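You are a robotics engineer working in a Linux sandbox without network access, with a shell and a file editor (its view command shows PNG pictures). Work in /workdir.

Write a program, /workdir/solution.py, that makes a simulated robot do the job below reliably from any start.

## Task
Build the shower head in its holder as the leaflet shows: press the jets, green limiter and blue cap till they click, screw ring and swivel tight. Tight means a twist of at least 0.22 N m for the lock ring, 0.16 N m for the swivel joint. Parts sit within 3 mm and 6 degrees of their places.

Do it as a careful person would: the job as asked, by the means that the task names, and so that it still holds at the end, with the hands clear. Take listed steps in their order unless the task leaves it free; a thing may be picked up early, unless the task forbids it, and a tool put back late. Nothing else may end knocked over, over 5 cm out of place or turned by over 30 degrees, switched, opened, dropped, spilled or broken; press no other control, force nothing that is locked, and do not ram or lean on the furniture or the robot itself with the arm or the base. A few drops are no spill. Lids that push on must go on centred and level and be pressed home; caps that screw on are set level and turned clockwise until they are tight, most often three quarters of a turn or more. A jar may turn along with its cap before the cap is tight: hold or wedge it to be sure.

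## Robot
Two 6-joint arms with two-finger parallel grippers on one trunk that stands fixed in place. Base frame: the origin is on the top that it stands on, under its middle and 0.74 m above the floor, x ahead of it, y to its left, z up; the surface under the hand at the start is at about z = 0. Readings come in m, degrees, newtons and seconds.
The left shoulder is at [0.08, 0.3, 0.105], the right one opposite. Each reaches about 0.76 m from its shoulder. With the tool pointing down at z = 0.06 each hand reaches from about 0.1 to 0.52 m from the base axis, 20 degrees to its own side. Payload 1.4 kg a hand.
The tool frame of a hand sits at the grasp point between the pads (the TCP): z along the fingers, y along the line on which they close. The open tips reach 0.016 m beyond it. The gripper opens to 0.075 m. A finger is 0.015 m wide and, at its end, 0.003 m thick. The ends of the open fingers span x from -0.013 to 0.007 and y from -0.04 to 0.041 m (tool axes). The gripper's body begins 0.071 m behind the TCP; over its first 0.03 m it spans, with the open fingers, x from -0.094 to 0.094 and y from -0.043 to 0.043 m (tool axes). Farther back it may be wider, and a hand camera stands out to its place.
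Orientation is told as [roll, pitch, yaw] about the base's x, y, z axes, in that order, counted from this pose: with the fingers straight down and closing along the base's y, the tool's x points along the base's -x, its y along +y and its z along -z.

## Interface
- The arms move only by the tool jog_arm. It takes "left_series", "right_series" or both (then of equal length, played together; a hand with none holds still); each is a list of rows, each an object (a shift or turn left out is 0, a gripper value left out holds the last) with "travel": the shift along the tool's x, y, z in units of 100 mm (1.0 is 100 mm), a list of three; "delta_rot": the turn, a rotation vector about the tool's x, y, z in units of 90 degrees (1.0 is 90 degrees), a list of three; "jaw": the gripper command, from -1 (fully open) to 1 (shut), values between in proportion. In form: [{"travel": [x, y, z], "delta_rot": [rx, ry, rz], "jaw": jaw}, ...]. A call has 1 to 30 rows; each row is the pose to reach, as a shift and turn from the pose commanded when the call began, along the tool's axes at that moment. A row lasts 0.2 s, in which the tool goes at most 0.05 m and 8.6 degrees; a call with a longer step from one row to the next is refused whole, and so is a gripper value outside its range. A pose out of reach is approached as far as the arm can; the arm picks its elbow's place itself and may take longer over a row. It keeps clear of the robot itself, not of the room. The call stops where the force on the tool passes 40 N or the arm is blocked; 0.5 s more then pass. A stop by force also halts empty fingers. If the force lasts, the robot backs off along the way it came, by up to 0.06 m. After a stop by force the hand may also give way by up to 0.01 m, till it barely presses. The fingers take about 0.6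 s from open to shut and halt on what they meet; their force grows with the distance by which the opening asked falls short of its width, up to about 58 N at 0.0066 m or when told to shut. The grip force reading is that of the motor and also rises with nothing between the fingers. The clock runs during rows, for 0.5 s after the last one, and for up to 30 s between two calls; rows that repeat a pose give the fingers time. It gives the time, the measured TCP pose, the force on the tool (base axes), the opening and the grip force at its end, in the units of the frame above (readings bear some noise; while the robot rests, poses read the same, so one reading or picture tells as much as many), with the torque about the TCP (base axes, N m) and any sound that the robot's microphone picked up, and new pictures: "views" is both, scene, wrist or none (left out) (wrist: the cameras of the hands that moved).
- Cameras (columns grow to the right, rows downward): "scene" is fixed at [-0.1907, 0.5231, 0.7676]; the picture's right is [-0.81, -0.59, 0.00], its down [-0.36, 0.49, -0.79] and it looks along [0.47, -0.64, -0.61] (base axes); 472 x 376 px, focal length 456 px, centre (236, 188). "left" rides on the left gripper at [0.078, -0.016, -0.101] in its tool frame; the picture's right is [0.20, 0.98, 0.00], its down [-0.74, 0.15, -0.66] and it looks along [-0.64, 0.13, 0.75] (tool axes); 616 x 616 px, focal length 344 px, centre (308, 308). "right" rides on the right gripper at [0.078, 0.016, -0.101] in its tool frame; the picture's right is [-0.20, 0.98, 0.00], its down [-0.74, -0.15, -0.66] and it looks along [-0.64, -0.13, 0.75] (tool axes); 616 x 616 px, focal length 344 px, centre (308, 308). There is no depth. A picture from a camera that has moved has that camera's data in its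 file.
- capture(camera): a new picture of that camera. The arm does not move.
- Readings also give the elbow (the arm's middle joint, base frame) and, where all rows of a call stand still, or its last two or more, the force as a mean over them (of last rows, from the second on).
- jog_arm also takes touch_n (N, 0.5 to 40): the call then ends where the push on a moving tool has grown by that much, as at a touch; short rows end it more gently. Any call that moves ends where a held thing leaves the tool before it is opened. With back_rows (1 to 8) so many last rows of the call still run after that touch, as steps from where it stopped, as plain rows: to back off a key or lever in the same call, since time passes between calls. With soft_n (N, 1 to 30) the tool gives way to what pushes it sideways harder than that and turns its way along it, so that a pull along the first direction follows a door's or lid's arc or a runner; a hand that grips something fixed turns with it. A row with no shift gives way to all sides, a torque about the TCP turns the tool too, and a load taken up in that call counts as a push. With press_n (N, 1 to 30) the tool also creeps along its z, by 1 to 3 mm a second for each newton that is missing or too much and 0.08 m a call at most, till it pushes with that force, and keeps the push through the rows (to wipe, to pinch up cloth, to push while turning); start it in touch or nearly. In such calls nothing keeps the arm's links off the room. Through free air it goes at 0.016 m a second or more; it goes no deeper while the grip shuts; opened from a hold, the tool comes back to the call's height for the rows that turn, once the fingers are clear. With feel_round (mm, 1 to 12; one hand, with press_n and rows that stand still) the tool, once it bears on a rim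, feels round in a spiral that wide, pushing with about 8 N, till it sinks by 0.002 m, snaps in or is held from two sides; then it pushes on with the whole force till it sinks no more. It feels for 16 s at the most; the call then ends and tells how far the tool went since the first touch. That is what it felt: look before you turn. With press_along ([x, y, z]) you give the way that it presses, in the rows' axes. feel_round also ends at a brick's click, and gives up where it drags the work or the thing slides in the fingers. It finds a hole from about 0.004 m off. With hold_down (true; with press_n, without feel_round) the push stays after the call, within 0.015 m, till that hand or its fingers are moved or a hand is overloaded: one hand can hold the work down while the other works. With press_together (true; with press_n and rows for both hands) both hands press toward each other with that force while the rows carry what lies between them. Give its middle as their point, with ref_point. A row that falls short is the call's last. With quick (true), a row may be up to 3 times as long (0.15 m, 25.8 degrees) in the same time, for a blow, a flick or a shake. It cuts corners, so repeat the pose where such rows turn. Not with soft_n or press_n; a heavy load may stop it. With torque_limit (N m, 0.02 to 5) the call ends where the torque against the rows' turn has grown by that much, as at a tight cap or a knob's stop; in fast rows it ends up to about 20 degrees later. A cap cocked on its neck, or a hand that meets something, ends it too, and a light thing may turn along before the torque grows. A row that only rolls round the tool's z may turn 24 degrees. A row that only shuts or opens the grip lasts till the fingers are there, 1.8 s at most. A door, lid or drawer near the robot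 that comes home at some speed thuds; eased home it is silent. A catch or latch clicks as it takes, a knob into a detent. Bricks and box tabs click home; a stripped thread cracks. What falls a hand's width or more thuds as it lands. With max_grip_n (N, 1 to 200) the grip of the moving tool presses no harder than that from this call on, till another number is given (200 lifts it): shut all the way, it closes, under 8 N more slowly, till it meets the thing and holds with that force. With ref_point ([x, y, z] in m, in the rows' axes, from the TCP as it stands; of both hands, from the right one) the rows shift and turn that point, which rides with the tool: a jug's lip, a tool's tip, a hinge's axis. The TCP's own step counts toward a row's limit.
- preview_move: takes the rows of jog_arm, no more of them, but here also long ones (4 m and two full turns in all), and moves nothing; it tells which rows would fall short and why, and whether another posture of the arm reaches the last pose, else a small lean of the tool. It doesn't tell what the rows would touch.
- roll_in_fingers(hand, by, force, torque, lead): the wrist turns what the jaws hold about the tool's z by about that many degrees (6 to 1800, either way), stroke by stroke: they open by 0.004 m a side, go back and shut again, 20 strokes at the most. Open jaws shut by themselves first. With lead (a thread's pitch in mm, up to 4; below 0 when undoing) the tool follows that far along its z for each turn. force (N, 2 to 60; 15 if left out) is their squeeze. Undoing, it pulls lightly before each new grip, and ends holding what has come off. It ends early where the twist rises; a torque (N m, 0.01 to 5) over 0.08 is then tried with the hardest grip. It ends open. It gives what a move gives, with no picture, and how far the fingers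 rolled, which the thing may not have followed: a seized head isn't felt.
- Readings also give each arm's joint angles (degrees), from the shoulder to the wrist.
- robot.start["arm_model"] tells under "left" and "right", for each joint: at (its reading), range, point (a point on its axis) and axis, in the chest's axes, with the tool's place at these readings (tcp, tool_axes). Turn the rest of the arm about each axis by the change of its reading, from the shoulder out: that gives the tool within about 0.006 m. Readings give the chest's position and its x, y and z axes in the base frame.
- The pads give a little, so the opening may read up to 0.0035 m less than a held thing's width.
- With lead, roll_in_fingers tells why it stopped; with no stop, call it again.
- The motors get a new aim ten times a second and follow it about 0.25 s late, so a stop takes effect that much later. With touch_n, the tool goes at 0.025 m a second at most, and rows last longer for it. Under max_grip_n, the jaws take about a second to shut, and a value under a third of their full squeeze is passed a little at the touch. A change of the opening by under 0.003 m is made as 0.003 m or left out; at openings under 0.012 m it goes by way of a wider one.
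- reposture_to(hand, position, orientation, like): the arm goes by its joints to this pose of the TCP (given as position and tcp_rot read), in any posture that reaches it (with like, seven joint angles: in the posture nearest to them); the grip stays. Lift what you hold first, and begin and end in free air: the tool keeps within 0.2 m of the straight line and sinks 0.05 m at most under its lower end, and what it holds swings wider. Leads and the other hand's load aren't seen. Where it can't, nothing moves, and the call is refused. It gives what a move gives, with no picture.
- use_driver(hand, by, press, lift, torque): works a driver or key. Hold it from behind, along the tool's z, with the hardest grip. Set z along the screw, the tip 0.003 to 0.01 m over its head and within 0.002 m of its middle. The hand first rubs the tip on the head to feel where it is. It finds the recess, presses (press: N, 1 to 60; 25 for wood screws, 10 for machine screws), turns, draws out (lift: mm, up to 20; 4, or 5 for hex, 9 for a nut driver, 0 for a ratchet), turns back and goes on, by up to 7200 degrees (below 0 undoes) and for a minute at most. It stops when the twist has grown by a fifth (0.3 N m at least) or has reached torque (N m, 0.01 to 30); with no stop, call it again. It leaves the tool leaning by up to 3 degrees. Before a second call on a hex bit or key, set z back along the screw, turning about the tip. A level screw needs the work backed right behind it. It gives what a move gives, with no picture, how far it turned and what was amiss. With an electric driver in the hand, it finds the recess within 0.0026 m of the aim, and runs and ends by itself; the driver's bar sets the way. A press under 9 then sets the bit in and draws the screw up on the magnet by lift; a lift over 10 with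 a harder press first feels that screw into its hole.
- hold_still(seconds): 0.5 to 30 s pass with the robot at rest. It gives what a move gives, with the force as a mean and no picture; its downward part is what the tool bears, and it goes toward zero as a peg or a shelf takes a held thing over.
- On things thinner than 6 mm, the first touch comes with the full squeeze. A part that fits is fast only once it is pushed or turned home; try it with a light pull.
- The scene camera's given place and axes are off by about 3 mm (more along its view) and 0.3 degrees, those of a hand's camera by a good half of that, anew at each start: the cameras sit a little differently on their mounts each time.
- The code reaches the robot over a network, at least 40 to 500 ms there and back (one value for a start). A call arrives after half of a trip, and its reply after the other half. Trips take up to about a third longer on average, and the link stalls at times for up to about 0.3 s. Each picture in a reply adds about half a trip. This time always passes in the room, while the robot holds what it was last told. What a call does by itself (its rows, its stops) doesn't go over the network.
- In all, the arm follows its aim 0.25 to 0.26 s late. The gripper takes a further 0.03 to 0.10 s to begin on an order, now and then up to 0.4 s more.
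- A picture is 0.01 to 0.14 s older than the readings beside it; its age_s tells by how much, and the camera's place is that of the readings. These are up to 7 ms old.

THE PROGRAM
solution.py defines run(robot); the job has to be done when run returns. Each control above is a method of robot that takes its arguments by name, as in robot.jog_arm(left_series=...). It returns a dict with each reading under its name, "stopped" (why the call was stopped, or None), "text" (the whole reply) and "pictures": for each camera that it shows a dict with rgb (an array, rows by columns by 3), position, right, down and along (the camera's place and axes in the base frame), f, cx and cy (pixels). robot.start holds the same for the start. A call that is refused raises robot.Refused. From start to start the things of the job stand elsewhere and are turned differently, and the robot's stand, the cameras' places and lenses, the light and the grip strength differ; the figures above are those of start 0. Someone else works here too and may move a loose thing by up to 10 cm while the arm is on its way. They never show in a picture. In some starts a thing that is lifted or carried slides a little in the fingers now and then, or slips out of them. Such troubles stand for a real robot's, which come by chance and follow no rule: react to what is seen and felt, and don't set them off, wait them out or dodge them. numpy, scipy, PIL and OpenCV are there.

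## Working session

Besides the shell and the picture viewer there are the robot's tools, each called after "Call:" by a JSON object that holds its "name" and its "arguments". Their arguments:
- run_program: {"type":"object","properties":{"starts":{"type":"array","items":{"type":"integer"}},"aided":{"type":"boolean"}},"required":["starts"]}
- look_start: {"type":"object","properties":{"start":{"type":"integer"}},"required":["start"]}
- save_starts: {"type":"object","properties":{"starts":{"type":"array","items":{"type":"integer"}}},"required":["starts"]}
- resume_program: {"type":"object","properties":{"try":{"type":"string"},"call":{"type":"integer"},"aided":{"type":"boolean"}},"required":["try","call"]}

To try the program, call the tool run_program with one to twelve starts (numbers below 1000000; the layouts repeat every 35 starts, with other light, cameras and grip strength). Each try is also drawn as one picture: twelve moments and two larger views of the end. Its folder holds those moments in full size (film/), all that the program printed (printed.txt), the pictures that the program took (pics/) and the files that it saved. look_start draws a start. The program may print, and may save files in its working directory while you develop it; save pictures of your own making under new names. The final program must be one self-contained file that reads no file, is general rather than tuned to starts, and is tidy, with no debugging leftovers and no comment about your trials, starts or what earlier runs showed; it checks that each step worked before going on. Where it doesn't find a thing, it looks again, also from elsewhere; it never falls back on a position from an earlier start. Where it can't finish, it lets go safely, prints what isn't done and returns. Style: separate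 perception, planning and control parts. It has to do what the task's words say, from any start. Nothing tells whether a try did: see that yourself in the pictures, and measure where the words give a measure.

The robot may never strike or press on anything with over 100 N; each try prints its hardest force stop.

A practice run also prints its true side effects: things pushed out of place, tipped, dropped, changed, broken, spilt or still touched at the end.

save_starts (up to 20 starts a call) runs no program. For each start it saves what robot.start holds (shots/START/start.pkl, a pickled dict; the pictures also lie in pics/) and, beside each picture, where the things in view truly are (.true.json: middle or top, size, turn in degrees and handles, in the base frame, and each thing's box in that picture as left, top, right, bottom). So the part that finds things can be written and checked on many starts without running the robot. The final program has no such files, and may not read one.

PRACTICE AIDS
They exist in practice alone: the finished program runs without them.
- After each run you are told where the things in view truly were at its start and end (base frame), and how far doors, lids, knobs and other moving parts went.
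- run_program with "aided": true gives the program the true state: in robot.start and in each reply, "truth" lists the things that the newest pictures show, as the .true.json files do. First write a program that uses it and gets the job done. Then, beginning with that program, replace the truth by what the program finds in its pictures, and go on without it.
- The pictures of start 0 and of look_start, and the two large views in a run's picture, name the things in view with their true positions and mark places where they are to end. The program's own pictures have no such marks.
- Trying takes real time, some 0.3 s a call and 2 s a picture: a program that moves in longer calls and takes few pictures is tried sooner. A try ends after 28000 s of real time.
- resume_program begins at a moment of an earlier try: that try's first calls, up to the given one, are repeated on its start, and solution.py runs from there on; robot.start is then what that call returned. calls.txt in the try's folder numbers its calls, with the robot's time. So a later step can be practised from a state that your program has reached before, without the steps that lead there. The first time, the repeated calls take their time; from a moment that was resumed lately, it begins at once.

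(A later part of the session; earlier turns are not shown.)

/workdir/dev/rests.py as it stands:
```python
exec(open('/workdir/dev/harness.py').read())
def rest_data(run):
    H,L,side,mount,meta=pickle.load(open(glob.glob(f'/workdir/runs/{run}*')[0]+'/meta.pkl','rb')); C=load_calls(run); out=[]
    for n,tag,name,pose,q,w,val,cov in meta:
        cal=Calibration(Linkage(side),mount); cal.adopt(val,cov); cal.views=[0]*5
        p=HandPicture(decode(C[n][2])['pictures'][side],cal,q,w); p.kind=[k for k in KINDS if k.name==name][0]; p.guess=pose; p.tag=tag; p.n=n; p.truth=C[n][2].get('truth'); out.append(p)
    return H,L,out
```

```bash
cd /workdir; cut -c1-200 runs/055_start84/log.txt | sed -n 150,215p; cat src/e_detect.py; cat src/e_scene.py
```

```text
#230 hover_over REPLAN
#230 plan jet (-126 236 12) T(-112 237 10)/180 tilt0 58 by left tilt 54 w 22 ease 26.0 relay to 0
#232 hover_over REPLAN
#232 plan jet (-123 238 10) T(-112 237 10)/180 tilt0 0 by right tilt 0 w 22 ease 44.7 direct
Trying again: the jet wasn't gripped as planned.
#242 search True jet(-125 239 13)14
#242 plan jet (-125 239 13) T(-112 237 10)/180 tilt0 104 by right tilt -66 w 22 ease 21.2 relay to 16
#243 hover_over REPLAN
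#243 plan jet (-122 234 13) T(-112 237 10)/180 tilt0 58 by left tilt 54 w 22 ease 25.3 relay to 0
#245 hover_over REPLAN
#245 plan jet (-122 238 10) T(-112 237 10)/180 tilt0 0 by right tilt -10 w 22 ease 42.3 direct [3s]
#252 close_on (-3.4 0.0 28.3) ax(9.9 -0.0) q0.60/67 w 0.0175
#253   load (-3.4 0.0 28.3) ax(10.0 0.0) d(-0.0 0.0 0.0) 0.0deg q0.60/36 0.70 w 0.0175
#254   load (-5.1 0.1 28.7) ax(21.8 0.0) d(-1.7 0.1 0.4) 12.4deg q0.46/34 0.60 w 0.0175
#254 sight_mark holder q0.84/207 guide q0.90/149 mark (-0.2 0.0 -0.4) plate (-0.0 -0.0) -0.1
#255   load (-5.2 -0.1 28.7) ax(21.8 -0.1) d(-0.1 -0.1 0.0) 0.1deg q0.62/37 0.68 w 0.0175
#255 line_up yaw -92 stroke 0 ease 20.0
#275 enter (1.5 1.2 2.4) (1.2 0.5 2.4) (-0.8 1.3 1.7) (1.0 0.6 2.2) (1.0 0.7 2.2) (-0.4 0.6 1.8) (-0.5 0.6 1.8) (0.3 -0.4 2.0) (-0.8 -2.5 3.1) (2.7 -1.9 3.2) (1.6 1.7 2.7) (-0.1 1.1 2.1) (-0.6 1.1 2.1
Trying again: the jet doesn't go in.
#278   load (-7.8 -0.4 29.8) ax(27.8 -0.3) d(-2.6 -0.3 1.0) 6.7deg q0.79/32 0.90 w 0.0173
#282 put_down (-200 -190 0) now jet(-197 -188 10)38/180 T(-185 -191 10)/180
#282 plan jet (-197 -188 10) T(-185 -191 10)/180 tilt0 180 by right tilt -150 w 27 ease 26.8 relay to 104 [4s]
#288 close_on (-3.1 0.0 7.9) ax(28.7 -0.0) q0.84/91 w 0.0255
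#289   load (-4.9 0.0 6.7) ax(28.2 0.1) d(-1.8 0.0 -1.2) 0.6deg q0.94/66 0.94 w 0.0255
#290   load (-5.0 0.0 6.7) ax(28.0 -0.0) d(-0.0 -0.0 -0.0) 0.3deg q0.97/65 0.97 w 0.0255
#294 put_down (-208 -196 15) now jet(-199 -192 13)33/104 T(-187 -194 13)/104
#294 plan jet (-199 -192 13) T(-187 -194 13)/104 tilt0 104 by right tilt 72 w 22 ease 20.9 relay to 16
#305 close_on (20.4 -0.0 19.6) ax(-54.6 0.0) q0.86/86 w 0.0203
#306   load (20.7 0.2 19.9) ax(-54.6 -0.3) d(0.4 0.2 0.3) 0.3deg q0.92/65 0.92 w 0.0203
#307   load (20.7 0.2 20.0) ax(-54.6 -0.2) d(-0.1 -0.0 0.1) 0.1deg q0.91/64 0.93 w 0.0203
#311 put_down (-202 -188 2) now jet(-205 -187 10)60/0 T(-192 -188 10)/0
#311 plan jet (-205 -187 10) T(-192 -188 10)/0 tilt0 0 by right tilt 10 w 22 ease 48.1 direct
#317 close_on (3.5 -0.0 29.2) ax(-10.1 0.0) q0.86/88 w 0.0203
#318   load (2.6 0.1 28.6) ax(-9.9 0.1) d(-0.9 0.1 -0.6) 0.2deg q0.93/51 0.93 w 0.0203
#319   load (2.8 0.2 28.1) ax(-9.7 0.2) d(0.3 0.1 -0.4) 0.2deg q0.75/52 0.77 w 0.0203
#319 sight_mark holder q0.74/172 guide q0.82/135 mark (-0.4 -0.1 0.1) plate (0.0 0.0) -0.1
#320   load (2.9 0.2 28.0) ax(-9.6 0.2) d(0.1 0.0 -0.1) 0.1deg q0.81/52 0.81 w 0.0203
#320 line_up yaw -52 stroke 0 ease 22.8
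#322 enter (0.4 -0.1 -4.8)
#326 push True F [0.5, 0.8, 14.1] (0.3 -1.1 -1.9)
#330 sight_mark holder q0.83/182 guide q0.81/119 mark (-0.3 -0.4 -0.3) plate (-0.0 0.0) -0.1
#330 in_place jet True fast True h 0.3 q0.86/45 shown 1.00 T(45 -35 23)/0
#330 plan spreader (165 312 7) T(175 310 7)/0 tilt0 0 by left tilt 8 w 32 ease 25.5 relay to 0 [4s]
#337 close_on (3.2 -0.0 21.7) ax(-7.6 0.0) q0.67/185 w 0.0293
#338   load (2.9 -0.2 21.5) ax(-7.6 -0.2) d(-0.3 -0.2 -0.3) 0.2deg q0.66/162 0.66 w 0.0293
#339   load (2.8 -0.2 21.5) ax(-7.5 -0.2) d(-0.1 0.0 0.1) 0.1deg q0.68/162 0.69 w 0.0293
#343 put_down (-50 200 0) now spr(-47 198 6)102/0 T(-37 199 7)/0
#343 plan spreader (-47 198 6) T(-37 199 7)/0 tilt0 0 by right tilt 10 w 32 ease 39.5 direct
#351 close_on (2.0 0.0 21.9) ax(-9.9 -0.0) q0.69/184 w 0.029
#352   load (1.7 0.3 21.3) ax(-9.7 -0.1) d(-0.3 0.3 -0.6) 0.2deg q0.66/161 0.65 w 0.029
#353   load (1.8 0.2 21.1) ax(-9.9 -0.1) d(0.2 -0.0 -0.2) 0.1deg q0.66/161 0.66 w 0.029
#353 sight_mark holder q0.78/203 guide q0.67/48 mark (-0.2 0.3 0.8) plate (-0.1 0.2) -0.1
#354   load (1.9 0.3 21.0) ax(-9.9 -0.1) d(0.1 0.1 -0.1) 0.0deg q0.71/161 0.71 w 0.029
#354 line_up yaw -2 stroke 0 ease 16.6
#356 enter (0.9 0.3 -5.8)
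#362 sight_mark holder q0.79/236 guide q0.72/54 mark (-0.2 0.6 0.3) plate (-0.1 0.2) -0.1
#362 in_place spreader True fast True h -0.3 q0.81/158 shown 1.00 T(11 -1 41)/0
#362 plan shell (71 -173 24) T(83 -175 24)/0 tilt0 0 by right tilt 30 w 38 ease 35.0 direct
#368 close_on (23.5 -0.0 49.8) ax(-28.5 0.0) q0.47/286 w 0.0345
#369   load (22.0 0.6 48.2) ax(-28.6 -0.4) d(-1.4 0.6 -1.5) 0.4deg q0.52/258 0.51 w 0.0345
#370   load (22.1 0.6 48.2) ax(-28.6 -0.4) d(0.0 -0.0 0.0) 0.0deg q0.57/257 0.58 w 0.0345
#370 sight_mark holder q0.87/69 guide q0.83/48 mark (-0.4 0.6 0.3) plate (-0.1 0.3) -0.1
#371   load (22.1 0.6 48.2) ax(-28.6 -0.4) d(0.0 0.0 -0.0) 0.1deg q0.57/259 0.57 w 0.0345
#371 line_up yaw 8 stroke 0 ease 19.0
#373 enter (-0.8 -0.5 -8.5)
#379 sight_mark holder q0.92/154 guide q0.90/71 mark (-0.2 -0.0 -0.6) plate (-0.1 0.3) -0.1
# =============================================================================
# Perception: finding the holder, the leaflet and the parts
# =============================================================================

class Palette:
    """Tells colours apart by how they differ from the bench top's, as one camera sees it."""

    TINTS = {"teal": (-0.8, 0.13), "green": (-0.75, -0.5), "blue": (-0.58, 0.7), "orange": (0.55, -0.6),
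             "brass": (0.2, -0.9)}
    PALE = np.array([-0.4, 0.92])

    def __init__(self, picture):
        tints, light = self.measure(picture)
        spots = picture.on_level(np.argwhere(np.ones_like(light))[:, ::-1]).reshape(*light.shape, 3)
        ahead = (np.abs(spots[..., :2] - (0.33, 0)) < (0.3, 0.45)).all(2) & ~picture.covered
        bright = tints[ahead & (light > np.percentile(light[ahead], 90) - 0.7)]
        warm = bright @ self.PALE < np.percentile(bright @ self.PALE, 35)
        self.bench = self.commonest(bright, np.median(bright[warm], axis=0))

    @staticmethod
    def measure(picture):
        logs = np.log(cv2.GaussianBlur(picture.rgb, (0, 0), 0.9) + 0.02)
        return logs[..., ::2] - logs[..., 1:2], logs[..., 1]

    @staticmethod
    def commonest(tints, near):
        for _ in range(3):
            weights = np.exp(-((tints - near) ** 2).sum(1) / (2 * 0.03 ** 2))
            near = (weights @ tints + 30 * near) / (weights.sum() + 30)
        return near

    def masks(self, picture):
        """A mask for each colour, for pale or grey things, and for the bare bench."""
        tints, _ = self.measure(picture)
        tints -= self.commonest(tints[::5, ::5][~picture.covered[::5, ::5]], self.bench)
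        along = tints @ np.array([unit(tint) for tint in self.TINTS.values()], np.float32).T
        vivid = along.max(2) > 0.32
        masks = {name: vivid & (along.argmax(2) == index) for index, name in enumerate(self.TINTS)}
        plain = cv2.dilate(vivid.astype(np.uint8), np.ones((5, 5), np.uint8)) == 0
        paleness = cv2.GaussianBlur(tints @ self.PALE, (0, 0), 0.8)
        return {**masks, "pale": plain & (paleness > 0.065), "bench": plain & (np.abs(paleness) < 0.065)}


def blobs(mask, least):
    """The pixels (column, row) of each patch of the mask, largest first."""
    count, labels, stats, _ = cv2.connectedComponentsWithStats(mask.astype(np.uint8))
    areas = stats[:, cv2.CC_STAT_AREA]
    largest = sorted(range(1, count), key=lambda label: -areas[label])[:12]
    return [np.argwhere(labels == label)[:, ::-1] for label in largest if areas[label] >= least]


def find_holder(picture, masks):
    """The holder's pose, but for a half turn, or None. Its brass stem gives it away."""
    best, doubt = None, spread((12, 12, 0.1), (0.1, 0.1, 8))
    for blob in blobs(masks["brass"] & ~picture.covered, 40)[:6]:
        place = picture.on_level(blob.mean(0), 0.057) * (1, 1, 0)
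        for yaw in range(0, 180, 15) if length(place) < 0.9 else ():
            guess = stance(place, yaw)
            match = locate(picture, HOLDER, guess, doubt + picture.doubt(guess))
            if match.count > 120 and match.quality > (best.quality if best else 0.6):
                best = match
    if best:
        seen = picture.pose @ best.pose
        return stance(seen[:3, 3] * (1, 1, 0), bearing(seen[:, 0]))


def find_leaflet(pictures, masks, holder):
    """The pose of the leaflet, which stands off one long side of the holder, or None."""
    edges = LEAFLET.edges
    inner, outer = edges.points - 6 * MM * edges.outwards, edges.points + 10 * MM * edges.outwards
    places = np.array(list(itertools.product(np.arange(0.19, 0.34, 0.008), np.arange(-0.2, 0.2, 0.008), [0])))
    papers = []
    for picture, mask in zip(pictures, masks):
        light = picture.lab[..., 0] / np.median(picture.lab[..., 0][mask["bench"] & ~picture.covered])
        papers.append(cv2.blur(mask["pale"] * np.clip(light * 2 - 1, 0, 1.2).astype(np.float32), (3, 3)))
    tried = []
    for side, yaw in itertools.product((0, 180), range(-10, 11, 2)):
        facing, scores = holder @ about(UP, side), 0
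        for picture, paper in zip(pictures, papers):
            points = carry(about(UP, yaw), np.vstack([inner, outer])) + places[:, None]
            points = carry(inverse(picture.pose) @ facing, points)
            shown = picture.shows(points.reshape(-1, 3)).reshape(len(places), 2, -1).all(1)
            values = sampled(paper, picture.pixels(points)).reshape(len(places), 2, -1)
            scores += (shown * (values[:, 0] - values[:, 1])).sum(1)
        tried.append((scores.max(), facing @ stance(places[scores.argmax()], yaw)))
    score, pose = max(tried, key=lambda entry: entry[0])
    return pose if score > 35 else None


class Thing:
    """A part. merit tells how well it has been seen; a propped one doesn't rest on the bench alone."""

    def __init__(self, kind, pose, merit=0.0, propped=False):
        self.kind, self.pose, self.merit, self.propped = kind, pose, merit, propped

    def doubt(self, millimetres, degrees):
        """The covariance of its pose if it may have slid and turned by so much."""
        if self.propped:
            return spread(1.5 * millimetres, degrees)
        turn = np.kron(np.eye(2), self.pose[:3, :3])
        return turn.T @ spread((millimetres, millimetres, 0.2), (0.3, 0.3, degrees)) @ turn

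    @property
    def place(self):
        return carry(self.pose, self.kind.middle)

    @property
    def upright(self):
        return self.pose[2, 2] > 0.9


def silhouette(picture, kind, pose):
    """The pixels around a part's own colour. The lower faces of chrome parts mirror the bench."""
    points = carry(pose, kind.body.edges.points if kind.chrome else kind.cloud)
    if kind.chrome:
        points = points[points[:, 2] > points[:, 2].min() + 0.31 * np.ptp(points[:, 2])]
    return picture.pixels(carry(inverse(picture.pose), points))


class Patch:
    """A patch of one colour in a picture, to be explained by a part."""

    def __init__(self, picture, pixels, clear):
        self.picture, pad = picture, 10 + np.ptp(pixels, axis=0).max() // 2
        self.corner, end = np.maximum(pixels.min(0) - pad, 0), pixels.max(0) + pad
        self.clear = clear[self.corner[1]:end[1], self.corner[0]:end[0]]
        self.mask = self.drawn(pixels)
        self.area, self.middle = self.mask.sum(), self.centroid(self.mask)
        around = cv2.dilate(self.mask, np.ones((7, 7), np.uint8)) > self.mask
        self.whole = self.clear[around].mean() ** 3

    def drawn(self, pixels):
        return fill_hull(np.zeros(self.clear.shape, np.uint8), pixels - self.corner) & self.clear

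    def centroid(self, mask):
        moments = cv2.moments(mask, True)
        return self.corner + np.array([moments["m10"], moments["m01"]]) / max(moments["m00"], 1)

    def overlap(self, kind, pose):
        """How well the part's outline covers the patch (0 to 1); nothing if most of it is hidden."""
        outline = silhouette(self.picture, kind, pose)
        mask = self.drawn(outline)
        if mask.sum() < 0.45 * cv2.contourArea(cv2.convexHull(outline.astype(np.float32))):
            return 0.0
        return (mask & self.mask).sum() / max((mask | self.mask).sum(), 1)

    def laid_over(self, kind, rest, yaw):
        """The pose of a resting part whose outline is centred on the patch."""
        height = carry(rest, kind.middle)[2]
        target = self.picture.on_level(self.middle, height)
        pose = stance(target * (1, 1, 0), yaw) @ rest
        for _ in range(2):
            mask = self.drawn(silhouette(self.picture, kind, pose))
            if mask.any():
                pose = shift(target - self.picture.on_level(self.centroid(mask), height)) @ pose
        return pose

    def likeliest(self, kind, poses, count):
        overlaps = np.array([self.overlap(kind, pose) for pose in poses])
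        return [poses[index] for index in np.argsort(-overlaps)[:count]
                if overlaps[index] > max(0.5, overlaps.max() - 0.15)]

    def resting(self, kind, rest):
        """Guesses at a part that has this rest on the bench."""
        expected = self.drawn(silhouette(self.picture, kind, self.laid_over(kind, rest, 0))).sum()
        if not 0.3 * expected < self.area < 2.2 * expected:
            return []
        yaws = range(0, 360, 12) if abs(rest[2, 2]) < 0.9 else range(0, 90, 9) if kind.square else (0,)
        poses = [self.laid_over(kind, rest, yaw) for yaw in yaws]
        return [Thing(kind, pose) for pose in self.likeliest(kind, poses, 10 if kind.square else 8)]

    def propped(self, kind, way_out):
        """Guesses at a part that lies on a fixture or leans against one, turned any way.
        way_out tells how far a part has to go in a direction to be clear of the fixtures."""
        poses, eye = [], self.picture.pose[:3, 3]
        for rest in kind.attitudes:
            pose, pixel, height = rest, self.middle, carry(rest, kind.middle)[2]
            for _ in range(3):
                spot = self.picture.on_level(pixel, height)
                pose = shift(spot * (1, 1, 0)) @ rest
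                pose = shift(unit(eye - spot) * way_out(kind, pose, unit(eye - spot))) @ pose
                mask = self.drawn(silhouette(self.picture, kind, pose))
                pixel = pixel + (self.middle - self.centroid(mask)) * mask.any()
            poses.append(pose)
        return [Thing(kind, pose, propped=True) for pose in self.likeliest(kind, poses, 30)]

    def explain(self, guesses, screens):
        """The Thing that fits the patch best, or None."""
        best, highest = None, 0.0
        for guess in guesses:
            kind, doubt = guess.kind, guess.doubt(2, 7) + self.picture.doubt(guess.pose)
            match = locate(self.picture, kind.body, guess.pose, doubt, screens)
            pose = self.picture.pose @ match.pose
            overlap = self.overlap(kind, pose)
            score = overlap + 2 * match.quality - 0.15 * guess.propped
            if overlap > (0.6 if kind.chrome else 0.68) and match.quality > 0.3 and score > highest:
                merit = math.sqrt(self.area) * self.whole * overlap * match.quality
                best, highest = Thing(kind, pose, merit, guess.propped), score
        return best
class Scene:
    """What is known of the bench: the holder with what is built on it, the leaflet, and the loose parts.

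    upset holds the kinds of which a part may have fallen.
    """

    CELL = 0.015

    def __init__(self):
        self.holder = self.leaflet = self.cells = self.unseen = None
        self.loose, self.built, self.upset, self.palettes, self.plate = [], [], set(), {}, np.eye(4)
        self.leaflet_doubt = spread((12, 12, 0.1), (0.1, 0.1, 2))

    def settle(self, holder, leaflet):
        """Takes the fixtures' poses, and lays a grid of cells over the bench."""
        self.holder = holder if carry(inverse(holder), leaflet[:3, 3])[0] > 0 else holder @ about(UP, 180)
        self.leaflet = leaflet
        xs, ys = np.meshgrid(*(np.arange(low, high, self.CELL) for low, high in zip(BENCH_LOW, BENCH_HIGH)))
        self.cells = carry(self.holder, np.c_[xs.ravel(), ys.ravel(), np.zeros(xs.size)])
        self.unseen = np.ones(xs.shape, bool)

    def masks(self, picture):
        if picture.camera not in self.palettes:
            self.palettes[picture.camera] = Palette(picture)
        if picture.masks is None:
            picture.masks = self.palettes[picture.camera].masks(picture)
        return picture.masks

    def screens(self):
        """The bodies that may hide something, with their poses."""
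        return [(HOLDER, self.holder), (LEAFLET, self.leaflet), *((part.kind.body, part.pose) for part in self.built)]

    def fixtures(self, colour="pale"):
        """The solids of what isn't loose, with their poses: all, or those that may pass for a vivid colour."""
        built = [(part.kind.hull, part.pose) for part in self.built
                 if colour == "pale" or part.kind.colour in (colour, "brass")]
        return [(HOLDER_SOLIDS * (colour == "pale") + STEM_HULL + WALLS, self.holder),
                (LEAFLET.solids, self.leaflet), *built]

    def way_out(self, kind, pose, way):
        """How far a part has to go in a direction to be clear of the holder and of what is built on it."""
        work = [(HOLDER, HOLDER_SOLIDS + STEM_HULL, self.holder)]
        work += [(part.kind.body, part.kind.hull, part.pose) for part in self.built]
        spans, distance = [], 0.0
        for body, hull, at in work:
            within = inverse(at) @ pose
            spans += crossings(hull, carry(within, kind.body.edges.points), way @ at[:3, :3], -1.5 * MM)
            spans += crossings(kind.hull, carry(inverse(within), body.edges.points), -way @ pose[:3, :3], -1.5 * MM)
        enters, leaves = np.hstack(spans)
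        while (inside := (enters < distance) & (distance < leaves)).any():
            distance = leaves[inside].max()
        return distance

    def over_bench(self, points, margin=0.0):
        flat = carry(inverse(self.holder), points)[..., :2]
        return ((flat > BENCH_LOW + margin) & (flat < BENCH_HIGH - margin)).all(-1)

    def in_sight(self, eye, spots, balls, held=(), colour="pale"):
        """Whether spots of the bench can be seen past the fixtures, the robot and what it holds."""
        clear = self.over_bench(spots) & (spots[:, 2] < 2 * self.CELL)
        for solids, pose in self.fixtures(colour) + [(thing.kind.hull, thing.pose) for thing in held]:
            back = inverse(pose)
            clear[clear] = ~blocked(solids, carry(back, eye), carry(back, spots[clear]), 4 * MM)
        rays, offsets = spots[clear] - eye, balls[:, :3] - eye
        along = (rays / np.linalg.norm(rays, axis=1, keepdims=True)) @ offsets.T
        clear[clear] = ((offsets ** 2).sum(1) - along.clip(0) ** 2 > (balls[:, 3] + 6 * MM) ** 2).all(1)
        return clear

    def clear_view(self, picture, balls, held, colour="pale"):
        """The mask of the pixels in which a loose part of this colour would stand out."""
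        columns, rows = picture.size // 4
        spots = picture.on_level(np.stack(np.meshgrid(range(columns), range(rows)), -1).reshape(-1, 2) * 4 + 1.5)
        clear = self.in_sight(picture.pose[:3, 3], spots, balls, held, colour).reshape(rows, columns)
        return cv2.resize(clear.astype(np.uint8), picture.size, interpolation=cv2.INTER_NEAREST) & ~picture.covered

    def cells_shown(self, picture, camera, balls, held=()):
        """Which cells of the bench such a picture shows well, all round, from a camera pose."""
        points = carry(inverse(camera), self.cells)
        shown = picture.shows(points) & (np.linalg.norm(points, axis=1) < min(0.62, 2.4 * camera[2, 3]))
        shown[shown] = self.in_sight(camera[:3, 3], self.cells[shown], balls, held)
        return cv2.erode(shown.reshape(self.unseen.shape).astype(np.uint8), np.ones((3, 3), np.uint8)) > 0

    def refine_leaflet(self, picture):
        match = locate(picture, LEAFLET, self.leaflet, self.leaflet_doubt + picture.doubt(self.leaflet))
        if match.quality > 0.45 and match.count > 40:
            information = np.linalg.inv(np.eye(6) + match.information @ picture.doubt(self.leaflet)) @ match.information
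            seen = picture.pose @ match.pose
            self.leaflet = stance(seen[:3, 3] * (1, 1, 0), bearing(seen[:, 0]))
            self.leaflet_doubt = np.linalg.inv(np.linalg.inv(self.leaflet_doubt) + information)

    def update(self, picture, balls, held=()):
        """Forgets the parts whose places the picture shows bare, and notes the parts that it shows."""
        masks, clear = self.masks(picture), self.clear_view(picture, balls, held)
        self.unseen &= ~self.cells_shown(picture, picture.pose, balls, held)
        for thing in self.loose[:]:
            if self.share(picture, thing, "bench", clear) > 0.75:
                self.loose.remove(thing)
        for colour in dict.fromkeys(kind.colour for kind in KINDS):
            kinds = [kind for kind in KINDS if kind.colour == colour]
            view = self.clear_view(picture, balls, held, colour) if self.upset.intersection(kinds) else clear
            mask = masks[colour] & view
            if colour == "pale":
                mask = cv2.morphologyEx(mask, cv2.MORPH_OPEN, np.ones((3, 3), np.uint8))
                mask = cv2.morphologyEx(mask, cv2.MORPH_CLOSE, np.ones((5, 5), np.uint8))
            for pixels in blobs(mask, 60 if colour == "pale" else 20):
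                patch = Patch(picture, pixels, view)
                thing = patch.explain([guess for kind in kinds for guess in self.guesses(patch, kind)], self.screens())
                if thing and thing.merit > 1:
                    self.note(thing)

    def guesses(self, patch, kind):
        """How a part may lie to show as this patch. One that may have fallen may lie on the holder, too."""
        if kind not in self.upset:
            return [guess for rest in kind.usual_rests for guess in patch.resting(kind, rest)]
        guesses = [guess for rest in kind.rests[:2 if kind.reversible else None] for guess in patch.resting(kind, rest)
                   if self.way_out(kind, guess.pose, UP) < 2 * MM]
        spots = patch.picture.on_level(np.tile(patch.middle, (3, 1)), np.array([[0.01], [0.04], [0.07]]))
        near = (np.abs(carry(inverse(self.holder), spots)[:, :2]) < np.add((0.08, 0.095), kind.radius)).all(1).any()
        return guesses + (patch.propped(kind, self.way_out) if near and patch.area > 150 else [])

    def share(self, picture, thing, colour, clear):
        """The share of a thing's outline that has this colour; nothing if too little of it is in view."""
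        if carry(inverse(picture.pose), thing.place)[2] < 0.03:
            return 0.0
        outline = silhouette(picture, thing.kind, thing.pose)
        inside = (fill_hull(np.zeros(clear.shape, np.uint8), outline) & clear) > 0
        if inside.sum() < max(0.4 * cv2.contourArea(cv2.convexHull(outline.astype(np.float32))), 25):
            return 0.0
        return self.masks(picture)[colour][inside].mean()

    def note(self, thing):
        """Adds a sighting unless a better one holds its place. A piece of a large part may look like a small one."""
        rivals = [other for other in self.loose if other.kind.colour == thing.kind.colour
                  and length(other.place - thing.place) < max(0.8 * (other.kind.radius + thing.kind.radius), 0.024)]
        if all(thing.merit > 0.8 * other.merit * (other.kind.radius / thing.kind.radius) ** 1.5 for other in rivals):
            if thing.kind.reversible and any(other.pose[:3, 2] @ thing.pose[:3, 2] < -0.5 for other in rivals):
                thing.pose = thing.pose @ about(Y, 180, thing.kind.middle)
            self.loose = [other for other in self.loose if other not in rivals] + [thing]

    def forget(self, thing):
        self.loose = [other for other in self.loose if other is not thing]

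    def of_kind(self, kind):
        return [thing for thing in self.loose if thing.kind is kind]
```

```bash
cd /workdir; cat src/b_models.py
```

```text
# =============================================================================
# Models: the shapes of the holder, the parts and the fingers (given in mm)
# =============================================================================

# Points on edges, each with the edge's direction and the way out of the surface.
# contrast: +1 if the outside is brighter, -1 if darker, 0 if it can be either.
# rim: the point counts only where it lies on the body's outline.
Edges = namedtuple("Edges", "points tangents outwards contrast rim")


def edges_at(points, tangents, outwards, contrast, rim):
    count = len(points)
    return Edges(points * MM, np.broadcast_to(tangents, (count, 3)), np.broadcast_to(outwards, (count, 3)),
                 np.full(count, contrast), np.full(count, rim))


def joined(edge_sets):
    return Edges(*map(np.concatenate, zip(*edge_sets)))


def spokes(angles):
    return np.c_[np.cos(angles), np.sin(angles), np.zeros(len(angles))]


def circle(radius, height, centre=(0, 0), contrast=0, rim=False):
    count = 8 * round(1 + radius / 4)
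    out = spokes((np.arange(count) + 0.5) * math.tau / count)
    return edges_at(out * radius + (*centre, height), np.cross(UP, out), out, contrast, rim)


def line(start, end, outward, contrast=0, rim=False, count=24):
    start, way = np.array(start, float), np.subtract(end, start)
    shares = np.linspace(0.07, 0.93, count)[:, None]
    return edges_at(start + shares * way, unit(way), np.array(outward, float), contrast, rim)


def corners(half_x, half_y, height):
    return np.array([(half_x, half_y, height), (-half_x, half_y, height),
                     (-half_x, -half_y, height), (half_x, -half_y, height)], float)


def rectangle(half_x, half_y, height, contrast=0, rim=False):
    ends = corners(half_x, half_y, height)
    return joined(line(a, b, np.cross(unit(b - a), UP), contrast, rim) for a, b in zip(ends, np.roll(ends, -1, 0)))


def convex(*points):
    """The half-spaces (normals, limits) of the convex solid around some sets of points."""
    planes = np.unique(ConvexHull(np.vstack(points)).equations.round(7), axis=0)
    return planes[:, :3], -planes[:, 3] * MM


def cone(low, high, sides=24):
    """The solid between two polygons, each given as (distance to its sides, height).
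    A flat one gets upright sides too, which keep it from growing wide with a margin."""
    out = spokes((np.arange(sides) + 0.5) * math.tau / sides) / math.cos(math.pi / sides)
    solids = [convex(out * low[0] + UP * low[1], out * high[0] + UP * high[1])]
    if abs(high[0] - low[0]) > high[1] - low[1]:
        widest = max(low[0], high[0])
        solids.append(cone((widest, low[1]), (widest, high[1]), sides))
    return tuple(map(np.concatenate, zip(*solids)))


def block(half_x, half_y, bottom, top, centre=(0, 0)):
    return convex(corners(half_x, half_y, bottom) + (*centre, 0), corners(half_x, half_y, top) + (*centre, 0))


def crossings(solids, points, ways, margin=0.0):
    """For each solid, the shares of their ways at which the points enter it and leave it."""
    for normals, limits in solids:
        slack, rate = limits + margin - points @ normals.T, ways @ normals.T
        share = slack / np.where(np.abs(rate) < 1e-12, 1e-12, rate)
        yield np.where(rate < 0, share, -np.inf).max(1), np.where(rate >= 0, share, np.inf).min(1)


def blocked(solids, eye, points, margin=0.0):
    """Whether one of the solids lies on the way from the eye to each point."""
    hidden = np.zeros(len(points), bool)
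    for enters, leaves in crossings(solids, points, eye - points, margin):
        hidden |= enters.clip(0) < leaves.clip(max=1)
    return hidden


class Body:
    """A shape as a camera sees it: fixed edges, a turned profile, and solids that hide things."""

    def __init__(self, edges=(), solids=(), profile=()):
        self.profile = np.array(profile, float).reshape(-1, 2)
        self.flanks = [(a, b) for a, b in zip(self.profile, self.profile[1:]) if b[1] > a[1]]
        self.edges = joined([*edges, *(circle(r, z, rim=True) for r, z in self.profile)])
        self.solids = [*solids, *(cone(a * (0.99, 1), b * (0.99, 1)) for a, b in self.flanks)]

    def outline(self, eye):
        """The edges with the limbs of the round flanks, seen from a point in the body's frame."""
        found = [self.edges]
        for low, high in self.flanks:
            slope = (high[0] - low[0]) / (high[1] - low[1])
            cosine = (low[0] + slope * (eye[2] / MM - low[1])) / max(length(eye[:2]) / MM, 1e-6)
            count = round((high[1] - low[1]) / 1.6)
            if abs(cosine) < 0.98 and count > 1:
                for out in spokes(math.atan2(eye[1], eye[0]) + math.acos(cosine) * np.array([1, -1])):
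                    found.append(line(out * low[0] + UP * low[1], out * high[0] + UP * high[1], out, 0, True, count))
        return joined(found)


BASE_EDGES = [rectangle(73.7, 89.7, 10.5, 1, rim=True), *(circle(4, 13.4, at[:2], -1) for at in corners(55, 82, 0))]
PLATE_EDGES = [rectangle(60, 60, 20, -1), circle(13.85, 20),
               *(circle(9.76, 20, at[:2], 1) for at in corners(34, 34, 0))]
STEM_EDGES = [circle(6.3, 94), circle(9.15, 94)]
STEM_PROFILE = [(13.7, 20), (13.7, 33.6), (9.9, 33.6), (9.9, 93)]
HOLDER_SOLIDS = [block(73.7, 89.7, 0, 10.5), block(60, 60, 10.5, 20), block(72, 40, 10.5, 17), block(40, 72, 10.5, 17)]

HOLDER = Body(BASE_EDGES + PLATE_EDGES + STEM_EDGES, HOLDER_SOLIDS, STEM_PROFILE)
PLATE = Body(PLATE_EDGES + STEM_EDGES, HOLDER_SOLIDS, STEM_PROFILE)
STEM = Body(STEM_EDGES, HOLDER_SOLIDS, STEM_PROFILE)
STEM_HULL = [cone((13.7, 20), (13.7, 33.6), 8), cone((10, 33.6), (10, 94), 12)]

# The holder is bolted to the bench, and its x points to the leaflet and the wall behind that.
BENCH_LOW, BENCH_HIGH = np.array([-0.44, -0.67]), np.array([0.38, 0.66])
WALLS = [block(100, 1500, 0, 1500, (500, 0)), block(1500, 100, 0, 1500, (0, -780))]


def leaflet_body():
    """The sheet on its wedge; it faces along -x."""
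    low, high, half = np.array([-96, 0, 5]), np.array([52, 0, 261]), 210 * Y
    slant = unit(high - low)
    edges = [line(low - half, low + half, -slant, -1, count=40), line(high - half, high + half, slant, -1, count=40),
             line(low - half, high - half, -Y, -1), line(low + half, high + half, Y, -1)]
    sheet = [low - half, low + half, high - half, high + half]
    return Body(edges, [convex(sheet, corners(96, 209.5, 0), corners(1, 209.5, 259) + 56 * X)])


LEAFLET = leaflet_body()


def finger_point(side, width, finger, x, out, z):
    """A point of a finger (+1 or -1), counted outward from its inner face, in the tool's frame."""
    return np.array([x, finger * (1 if side == "right" else -1) * (width / MM / 2 + out), z])


FINGER_LINES = {
    1: [((6.2, 2.6, 16.7), (6.05, 7.4, -9.5), 1), ((6.05, 7.7, -11.3), (5.6, 24.9, -51.4), 1),
        ((-7.4, -0.35, 11.9), (-44, 2.1, -27.4), -1), ((-6, 0.1, 14.2), (5.1, 0.1, 14.7), -1)],
    -1: [((5.6, 2.7, 16.45), (5.8, 6.9, -8.3), 1), ((5.9, 6.4, -8.9), (6.3, 21.9, -47.2), 1),
         ((-7.2, -0.45, 14.3), (-44, 1.5, -27.7), -1), ((-6, 0.05, 16), (5.1, 0.1, 16.2), -1)]}
FINGER_PIECES = [
    [(6, 0, 16.3), (-6, 0, 16.3), (6, 2.8, 16.3), (6, 7.4, -10), (6, 0, -10), (-29, 0, -10)],
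    [(6, 7.4, -10), (6, 0, -10), (-29, 0, -10), (6, 26, -52), (6, 26, -69), (6, 0, -69), (-84, 2, -69)]]


def fingers_body(side, width):
    return Body([line(finger_point(side, width, finger, *start), finger_point(side, width, finger, *end),
                      finger_point(side, 0, finger, 0, out, 0), 1, count=8 + round(abs(end[2] - start[2]) / 3))
                 for finger, lines in FINGER_LINES.items() for start, end, out in lines])


def shell_body():
    eaves, neck = corners(60, 60, 15.5), corners(12.5, 12.5, 37)
    ridges = [line(low, high, unit(np.cross(low, UP))) for low, high in zip(eaves, neck)]
    rims = [circle(10.65, 47.8), circle(18.7, 47.8), rectangle(60, 60, 15.5), rectangle(60, 60, 0, rim=True)]
    solids = [block(59.8, 59.8, 0, 15.5), cone((59.8, 15.5), (12.3, 37), 4)]
    return Body(rims + ridges, solids, [(18.9, 35), (18.9, 47.3)])


class Kind:
    """A sort of part. Its frame is at the middle of its foot.

    grip: the radius of the band by which it is put in, and the least height of the fingertips.
    waist: the radius and the height of a band by which it can be taken from below.
    tilts: how far its axis is from upright as it usually rests, and as it may rest after a fall.
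    reversible: its ends look alike, so which one is up shows only when it is put in.
    """

    def __init__(self, name, colour, body, grip, waist=None, tilts=((0,), ()), hull=None, chrome=False,
                 bored=False, reversible=False):
        self.name, self.colour, self.body = name, colour, body
        self.chrome, self.bored, self.reversible = chrome, bored, reversible
        self.grip_width, self.tip_height, self.waist = 2 * grip[0] * MM, grip[1] * MM, waist
        self.cloud = body.edges.points[ConvexHull(body.edges.points).vertices]
        self.height, self.radius = self.cloud[:, 2].max(), np.hypot(*self.cloud[:, :2].T).max()
        self.middle = UP * self.height / 2
        self.hull = hull or [cone((self.radius / MM, 0), (self.radius / MM, self.height / MM), 12)]
        self.usual_rests = [self.resting(tilt) for tilt in tilts[0]]
        self.rests = self.usual_rests + [self.resting(tilt) for tilt in tilts[1]]
        self.releases = [self.resting(tilt_of(rest) + lean) for rest in self.rests[:2] for lean in (0, 16)]
        self.square = not len(body.profile) or self.radius > 1.2 * body.profile[:, 0].max() * MM
        self.attitudes = [about(UP, yaw) @ self.resting(tilt, spin)
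                          for tilt in range(0, 91 if reversible or not waist else 181, 15)
                          for yaw in np.linspace(0, 360, 2 + round(23 * math.sin(math.radians(tilt))))[1:]
                          for spin in (range(0, 90, 15) if self.square else (0,))]

    def resting(self, tilt, spin=0):
        """Its pose on the bench with its middle over the origin and its top tipped toward x."""
        tipped = about(Y, tilt) @ about(UP, spin) @ shift(-self.middle)
        return shift(-UP * carry(tipped, self.cloud)[:, 2].min()) @ tipped

    def settled(self, pose):
        """The pose that it takes, on an end or on its side, when it is released in this one."""
        rest = min(self.rests[:2] + self.rests[-1:], key=lambda rest: abs(tilt_of(rest) - tilt_of(pose)))
        middle, axis = carry(pose, self.middle), carry(about(UP, bearing(pose[:, 2])), rest[:3, 2])
        return shift(UP * (carry(rest, self.middle) - middle)[2]) @ turning(pose[:3, 2], axis, middle) @ pose


JET_BODY = Body(profile=[(8.9, 0), (9.5, 0.7), (9.5, 7), (13.1, 7), (13.5, 7.4), (13.5, 8.6), (13.1, 9), (11, 9),
                         (11, 19), (10.2, 19.8)])
SPREADER_BODY = Body([circle(10.7, 14, contrast=1), circle(16, 14), circle(16, 3.3)],
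                     profile=[(40, 0), (40, 2.8), (16, 3.3), (16, 14)])
SHELL_BODY = shell_body()
RING_BODY = Body([circle(10.7, 0), circle(10.7, 12)],
                 profile=[(17.7, 0), (18.2, 0.7), (18.2, 11.3), (17.7, 12)])
LIMITER_BODY = Body([circle(2.75, 16, contrast=1)],
                    profile=[(5.4, 0), (6, 0.8), (6, 6.7), (8.7, 6.7), (8.7, 15), (7.7, 16)])
SWIVEL_BODY = Body([circle(11, 0), circle(8.1, 54), circle(15.6, 0), circle(14.4, 54)],
                   profile=[(16, 0.4), (16, 23.7), (14, 24), (13, 28), (12.4, 32.5), (9.5, 38), (9.5, 40),
                            (14.9, 40.5), (14.9, 53.5)])
FILTER_BODY = Body([circle(5.35, 0), circle(5.35, 21)], profile=[(7, 0), (7.7, 1), (7.7, 20), (7, 21)])
CAP_BODY = Body([circle(15.5, 0)], profile=[(17.9, 0), (18, 17), (17.6, 17.7)])

JET = Kind("jet", "teal", JET_BODY, (11, 12.7), (13.5, 7), ((0,), (104, 58, 180)))
SPREADER = Kind("spreader", "pale", SPREADER_BODY, (16, 5.5),
                hull=[cone((40, 0), (40, 3), 12), cone((16, 3), (16, 14), 12)], bored=True)
SHELL = Kind("shell", "pale", SHELL_BODY, (19, 38),
             hull=[*SHELL_BODY.solids[:2], cone((19, 35), (19, 47.8), 12)], chrome=True, bored=True)
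RING = Kind("lock ring", "brass", RING_BODY, (18, 4.5), (18, 1.5), ((0,), (90, 180)), bored=True, reversible=True)
LIMITER = Kind("limiter", "green", LIMITER_BODY, (8.7, 9.3), (8.7, 8), ((0,), (90, 65, 180)))
SWIVEL = Kind("swivel", "pale", SWIVEL_BODY, (15, 39.5), (16, 12), ((0, 92), (180,)), chrome=True)
FILTER = Kind("filter", "orange", FILTER_BODY, (7.7, 13), (7.7, 8), ((0,), (90, 180)), reversible=True)
CAP = Kind("cap", "blue", CAP_BODY, (18, 6), (18, 7), ((0,), (90, 180)), reversible=True)
KINDS = [JET, SPREADER, SHELL, RING, LIMITER, SWIVEL, FILTER, CAP]


# The steps of the leaflet. Heights are those of the part's foot over the bench: at mouth it meets the rim
# that it has to pass, it drops freely down to free, and it is fast at home. guide is what it is lined up with.
# fixing is "rest", "snap" or "screw"; twist is what a screwed part must bear, in N m.
Step = namedtuple("Step", "kind spot mouth free home fixing twist guide")


def leaflet_step(kind, mouth, free, home, fixing, twist=0.0, guide=(STEM, 0), spot=(0, 0, 0)):
    return Step(kind, np.array(spot) * MM, mouth * MM, free * MM, home * MM, fixing, twist,
                (guide[0], shift(UP * guide[1] * MM)))


STEPS = [*(leaflet_step(JET, 20, 14, 13, "snap", guide=(PLATE, 0), spot=spot) for spot in corners(34, 34, 0)),
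         leaflet_step(SPREADER, 94, 33.6, 33.6, "rest"),
         leaflet_step(SHELL, 59, 20.3, 20.3, "rest"),
         leaflet_step(RING, 94, 73.5, 68, "screw", 0.22),
         leaflet_step(LIMITER, 94, 89, 88, "snap"),
         leaflet_step(SWIVEL, 104, 89, 84, "screw", 0.16, guide=(LIMITER_BODY, 88)),
         leaflet_step(FILTER, 138, 126.5, 126.5, "rest", guide=(SWIVEL_BODY, 84)),
         leaflet_step(CAP, 138, 134.3, 133.3, "snap", guide=(SWIVEL_BODY, 84))]
PITCH = 2 * MM
```

```bash
cd /workdir; cat dev/harness.py; cat dev/lib.py; cat dev/check.py; cat dev/rest_test.py
```

```text
exec(open('/workdir/dev/lib.py').read())
def load_calls(run):
    f=open(glob.glob(f'/workdir/runs/{run}*')[0]+'/calls.pkl','rb'); out={}
    while True:
        try: n,name,kw,d=pickle.load(f)
        except (EOFError,pickle.UnpicklingError): return out
        out[n]=(name,kw,d)
def decode(d): return {**d,'pictures':{c:{**p,'rgb':cv2.imdecode(p['rgb'],1)} for c,p in d['pictures'].items()}}
def extra(r): return ' | '.join(l for l in r['text'].split('\n') if not l.startswith(('left_','right_','chest','clock','right joints allow','left joints allow','stops so far')))
KIND={'jet insert':JET,'water spreader':SPREADER,'back shell':SHELL,'lock ring':RING,'flow limiter':LIMITER,'swivel joint':SWIVEL,'grit filter':FILTER,'dust cap':CAP}
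def all_truth(start):
    seen={}
    for f in glob.glob(f'/workdir/shots/{start}/pics/*.true.json'):
        for t in json.load(open(f))['things']: seen[(t['name'],tuple(t['centre'][:2]))]=t
    return list(seen.values())
def survey_data(run):
    d=pickle.load(open(glob.glob(f'/workdir/runs/{run}*')[0]+'/meta.pkl','rb')); C=load_calls(run); cal=Calibration(Linkage('right'),d['cal'][0]); cal.adopt(*d['cal'][1:]); d['pics']=[]; d['calibration']=cal; d['start']=decode(C[0][2])
    for tag,side,n,q,w,tr in d['meta']:
        if side in C[n][2]['pictures']: p=HandPicture(decode(C[n][2])['pictures'][side],cal,q,w); p.tag,p.truth=tag,tr; d['pics'].append(p)
    return d
def pics(run,ns,crop=(150,100,470,420),sc=1.5,cols=3,cam=None,gamma=.7):
    C=load_calls(run); ims=[]
    for n in ns:
        for c,data in decode(C[n][2])['pictures'].items():
            if cam in (None,c): ims.append(draw(Picture(data,c),[],sc=sc,crop=crop,gamma=gamma,text=str(n)))
    tile(ims,cols)
def aims_of(C,side='right'):
    """joint aims of each row of each call, by chaining the rows"""
    L=Linkage(side); d=C[0][2]; cmd=pose_from_reading(d[side+'_position'],d[side+'_tcp_rot']); out={}
    for n in sorted(C):
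        name,kw,d=C[n]
        if name=='reposture_to' and kw['hand']==side: cmd=pose_from_reading(kw['position'],kw['orientation'])
        if name=='jog_arm' and side+'_series' in kw:
            P=[cmd@twist(np.r_[np.array(r['travel'])/10,np.array(r['delta_rot'])*math.pi/2]) for r in kw[side+'_series']]
            out[n]=[L.solve(p) for p in P]; cmd=P[-1]
            if 'now the measured one' in d['text']: cmd=pose_from_reading(d[side+'_position'],d[side+'_tcp_rot'])
    return out
def reading(d,side='right'): return Linkage(side).solve(pose_from_reading(d[side+'_position'],d[side+'_tcp_rot']))
class Stop(BaseException): pass
class Replay:
    class Refused(Exception): pass
    def __init__(s,run,last): s.C=load_calls(run); s.n=0; s.last=last; s.start=decode(s.C[0][2])
    def __getattr__(s,name):
        if name.startswith('__'): raise AttributeError(name)
        def call(**kw):
            if s.n+.5 in s.C and s.C[s.n+.5][0]==name: raise s.Refused(s.C.pop(s.n+.5)[2]['refused'])
            s.n+=1
            if s.n>s.last: raise Stop()
            assert s.C[s.n][0]==name,(s.n,name,s.C[s.n][0]); return decode(s.C[s.n][2])
        return call
def replay(run,last):
    """runs the program on the recorded replies till it asks for call last+1; gives the job and the stack's locals"""
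    job=Job(Replay(run,last))
    try: job.build()
    except Stop as e:
        tb=e.__traceback__; frames={}
        while tb: frames[tb.tb_frame.f_code.co_name]=tb.tb_frame.f_locals; tb=tb.tb_next
        return job,frames
"""dev loader: executes the source files into one namespace"""
import glob,pickle,sys,os,time,json
for _f in sorted(glob.glob('/workdir/src/*.py')): exec(compile(open(_f).read(),_f,'exec'))
np.set_printoptions(suppress=True,linewidth=200,precision=2)
def draw(pic,items,sc=3,crop='auto',gamma=0.7,text=None,pad=12):
    im=cv2.resize((255*pic.rgb[:,:,::-1]**gamma).astype(np.uint8),None,fx=sc,fy=sc,interpolation=cv2.INTER_CUBIC); U=[]
    for it in items:
        t=Trace(pic,*it)
        if not t.count: continue
        off,cl=t.offsets(2); U.append(t.pixels)
        for uv,o,c in zip(t.pixels,off,cl):
            cv2.circle(im,tuple(np.rint(((uv+.5)*sc-.5)*4).astype(int)),5,(0,255,0) if abs(o)<.7 and c>.3 else (0,0,255),-1,cv2.LINE_AA,2)
    if isinstance(crop,str) and U:
        u=np.vstack(U); lo=np.maximum(u.min(0)-pad,0)*sc; hi=(u.max(0)+pad)*sc; im=im[int(lo[1]):int(hi[1]),int(lo[0]):int(hi[0])]
    elif crop is not None and not isinstance(crop,str): im=im[int(crop[1]*sc):int(crop[3]*sc),int(crop[0]*sc):int(crop[2]*sc)]
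    im=np.ascontiguousarray(im[::-1,::-1] if pic.size[0]==616 else im)
    if text: cv2.putText(im,text,(4,18),0,0.6,(0,255,255),2)
    return im
def tile(ims,cols,size=None,name='a',texts=None):
    if size: ims=[cv2.resize(i,None,fx=size/max(i.shape[:2]),fy=size/max(i.shape[:2]),interpolation=cv2.INTER_AREA) for i in ims]
    if texts:
        for i,t in zip(ims,texts): cv2.putText(i,str(t),(4,14),0,0.5,(0,255,255),1,cv2.LINE_AA)
    H=max(i.shape[0] for i in ims);W=max(i.shape[1] for i in ims)
    ims=[np.pad(i,((0,H-i.shape[0]),(0,W-i.shape[1]),(0,0))) for i in ims]
    while len(ims)%cols: ims.append(ims[0]*0)
    cv2.imwrite(f'/workdir/tmp/{name}.png',np.vstack([np.hstack(ims[i:i+cols]) for i in range(0,len(ims),cols)]))
def bundle(make,dims,free,obs,rounds=4,reach=2.5,dsd=1.0):
    """obs: list of (picture, pose, prior, screens); dims in mm"""
    dims=dict(dims); poses=[o[1] for o in obs]
    for it in range(rounds):
        body=make(dims); pert=[make({**dims,k:dims[k]+1e-4}) for k in free]; D=[]
        for (pic,T0,Pr,scr),T in zip(obs,poses):
            t=Trace(pic,body,T,scr); off,cl=t.offsets(reach); J=t.jacobian(); eye=inverse(T)[:3,3]; n=len(body.outline(eye).points); cols=[]
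            for b in pert:
                P=b.outline(eye).points
                cols.append(((P[t.index]-t.own)*J[:,:3]).sum(1)/1e-4 if len(P)==n else np.zeros(t.count))
            D.append((off,cl,J,np.stack(cols,1),Pr,untwist(inverse(T0)@T)))
        xs=[np.zeros(6) for _ in obs]; d=np.zeros(len(free))
        for s in np.geomspace(reach*.7,.45,7):
            A=np.eye(len(free))/dsd**2; g=np.zeros(len(free)); keep=[]
            for (off,cl,J,Jd,Pr,e),x in zip(D,xs):
                r=off-J@x-Jd@d; w=cl/(1+(r/s)**2)**2
                Hi=np.linalg.inv(J.T@(J*w[:,None])+Pr); B=J.T@(Jd*w[:,None]); gp=J.T@(w*off)-Pr@e
                A+=Jd.T@(Jd*w[:,None])-B.T@Hi@B; g+=Jd.T@(w*off)-B.T@Hi@gp; keep.append((Hi,B,gp))
            d=np.linalg.solve(A,g); xs=[Hi@(gp-B@d) for Hi,B,gp in keep]
        for k,dd in zip(free,d): dims[k]=float(dims[k]+dd)
        poses=[T@twist(x) for T,x in zip(poses,xs)]
    return dims,poses,dict(zip(free,np.sqrt(np.diag(np.linalg.inv(A))).round(2).tolist()))
def plot(series,W=520,H=270,title='',x=None):
    im=np.full((H,W,3),255,np.uint8); lo=min(np.min(s) for s in series); hi=max(np.max(s) for s in series)+1e-9
    step=10**math.floor(math.log10((hi-lo)/2.5)); step*=5 if (hi-lo)/step>20 else 2 if (hi-lo)/step>10 else 1
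    Y_=lambda v:int(H-8-(v-lo)/(hi-lo)*(H-24))
    for v in np.arange(math.ceil(lo/step)*step,hi,step): cv2.line(im,(0,Y_(v)),(W,Y_(v)),(215,215,215)); cv2.putText(im,f'{v:.3g}',(0,Y_(v)),0,.35,(0,0,0),1,cv2.LINE_AA)
    for s,c in zip(series,[(200,0,0),(0,0,220),(0,150,0),(0,140,220),(150,0,150),(0,0,0)]):
        xs=np.arange(len(s)) if x is None else np.array(x); pts=[(int(30+(W-35)*(a-xs.min())/(np.ptp(xs)+1e-9)),Y_(v)) for a,v in zip(xs,s)]
        cv2.polylines(im,[np.array(pts)],False,c,1,cv2.LINE_AA)
        for p in pts: cv2.circle(im,p,1,c,-1)
    cv2.putText(im,title,(W//2,12),0,.45,(0,0,0),1,cv2.LINE_AA); return im
"""dev: summary of runs with signs of unplanned contact, from the aided truth"""
import sys,glob,pickle,re,os,numpy as np
def calls(d):
    f=open(d+'/calls.pkl','rb')
    while True:
        try: yield pickle.load(f)
        except Exception: return
HOME={'water spreader':41,'back shell':44,'lock ring':74,'flow limiter':96,'swivel joint':111,'grit filter':137,'dust cap':142}
for d in sorted(glob.glob(f'/workdir/runs/{sys.argv[1]}*'),key=lambda s:(s[:18],len(s),s)):
    if not os.path.exists(d+'/calls.pkl'): continue
    plate=None; notes=[]; known=[]; last={}; worst=0; lastjets=[]; fmax=(0,0); hands=[]
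    for n,name,kw,r in calls(d):
        for side in('left','right'):
            if side+'_position' in r: hands.append((n,np.array(r[side+'_position']),r[side+'_width']))
            if side+'_contact_force' in r: fmax=max(fmax,(round(float(np.linalg.norm(r[side+'_contact_force']))),n))
        if not r.get('pictures'): continue
        for t in r.get('truth') or []:
            c=np.array(t['centre'])
            if t['name']=='shower face plate':
                plate=c if plate is None else plate
                if (np.abs(c-plate).max()>.0025 or t.get('tilt',0)>1) and not any('PLATE' in x for x in notes): notes.append(f"#{n} PLATE {np.round((c-plate)*1e3)} {t.get('tilt')}")
            elif t['name']=='leaflet':
                if 'leaf' in last and np.abs(last['leaf']-c).max()>.0015: notes.append(f'#{n} LEAFLET {np.round((c-last["leaf"])*1e3)}')
                last['leaf']=c
            elif t['name']=='jet insert':
                if plate is not None and np.abs(c-plate)[:2].max()<.05 and .02<c[2]<.03 and np.linalg.norm((c-plate)[:2])>.04: last[('jet',tuple(np.round((c-plate)[:2]/.034*.7)))]=c[2]
            else:
                k=t['name']
                if k in last and c[2]<.03 and last[k][1][2]<.03:
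                    n0,c0=last[k]; mv=np.linalg.norm(c-c0)
                    gripped=any(m>=n0-8 and w<.039 and np.linalg.norm((p-c0)[:2])<.045 and p[2]<.09 for m,p,w in hands)
                    if mv>.0025 and not gripped: notes.append(f'#{n0}-{n} {k.split()[-1]} moved {mv*1e3:.0f}')
                last[k]=(n,c)
    off=[f'{k}@{last[k][1][2]*1e3:.0f}' for k,z in HOME.items() if k in last and abs(last[k][1][2]*1e3-z)>.6]+[f'jet@{z}' for k,z in last.items() if k[0]=='jet' and z>.0235]
    log=open(d+'/log.txt').read()
    tr=[re.sub(r'^the ','',x) for x in re.findall(r'Trying again: (.*)\.',log)]
    tr=[f'{x}×{tr.count(x)}' if tr.count(x)>1 else x for x in dict.fromkeys(tr)]
    print(os.path.basename(d),'OK' if 'is built' in log else 'FAIL','F%d#%d'%fmax,'last seen off:'*bool(off),*off,'|',*notes,'|','; '.join(tr).replace(' out of the fingers',''),'TRACEBACK'*('Traceback' in log))
exec(open('/workdir/dev/rests.py').read())
def table(S,p,kind,place):
    masks=S.masks(p); clear=S.clear_view(p,STAND_BALLS,()); u=p.pixels(carry(inverse(p.pose),place)); mask=masks[kind.colour]&clear
    if kind.colour=='pale': mask=cv2.morphologyEx(cv2.morphologyEx(mask,cv2.MORPH_OPEN,np.ones((3,3),np.uint8)),cv2.MORPH_CLOSE,np.ones((5,5),np.uint8))
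    B=[b for b in blobs(mask,20) if length(b.mean(0)-u)<40]
    if not B: return None
    pa=Patch(p,B[0],clear); out={}
    for rest in kind.rests:
        R=[]
        for g in pa.guesses(kind,rest):
            m=locate(p,kind.body,g,on_bench(g,2,7)+p.doubt(g),S.screens()); R.append((pa.overlap(kind,p.pose@m.pose),m.quality,m.count,p.pose@m.pose))
        if R: out[round(tilt_of(rest))]=R
    return out
if __name__=='__main__':
  rows=[]
  for run in ('037_start21','037_start18'):
    H,L,P=rest_data(run); S=Scene(); S.settle(H,L); t0=time.time()
    for p in P:
        true=min((round(tilt_of(r)) for r in p.kind.rests+[about(X,180)]),key=lambda t:abs(t-p.tag))
        if p.kind.reversible and true==180: true=0
        T=table(S,p,p.kind,carry(p.guess,p.kind.middle))
        if T: rows.append((p.kind.name,true,p.guess,T))
        for t in p.truth or []:
            k=KIND.get(t['name'])
            if k and k.waist and not t.get('tilt') and length(np.array(t['centre'])-p.pose[:3,3])<.33 and p.shows(carry(inverse(p.pose),np.array([t['centre']])))[0]:
                T=table(S,p,k,np.array(t['centre']))
                if T: rows.append((k.name,0,None,T))
    print(time.time()-t0)
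  pickle.dump(rows,open('/tmp/rows.pkl','wb'))
```

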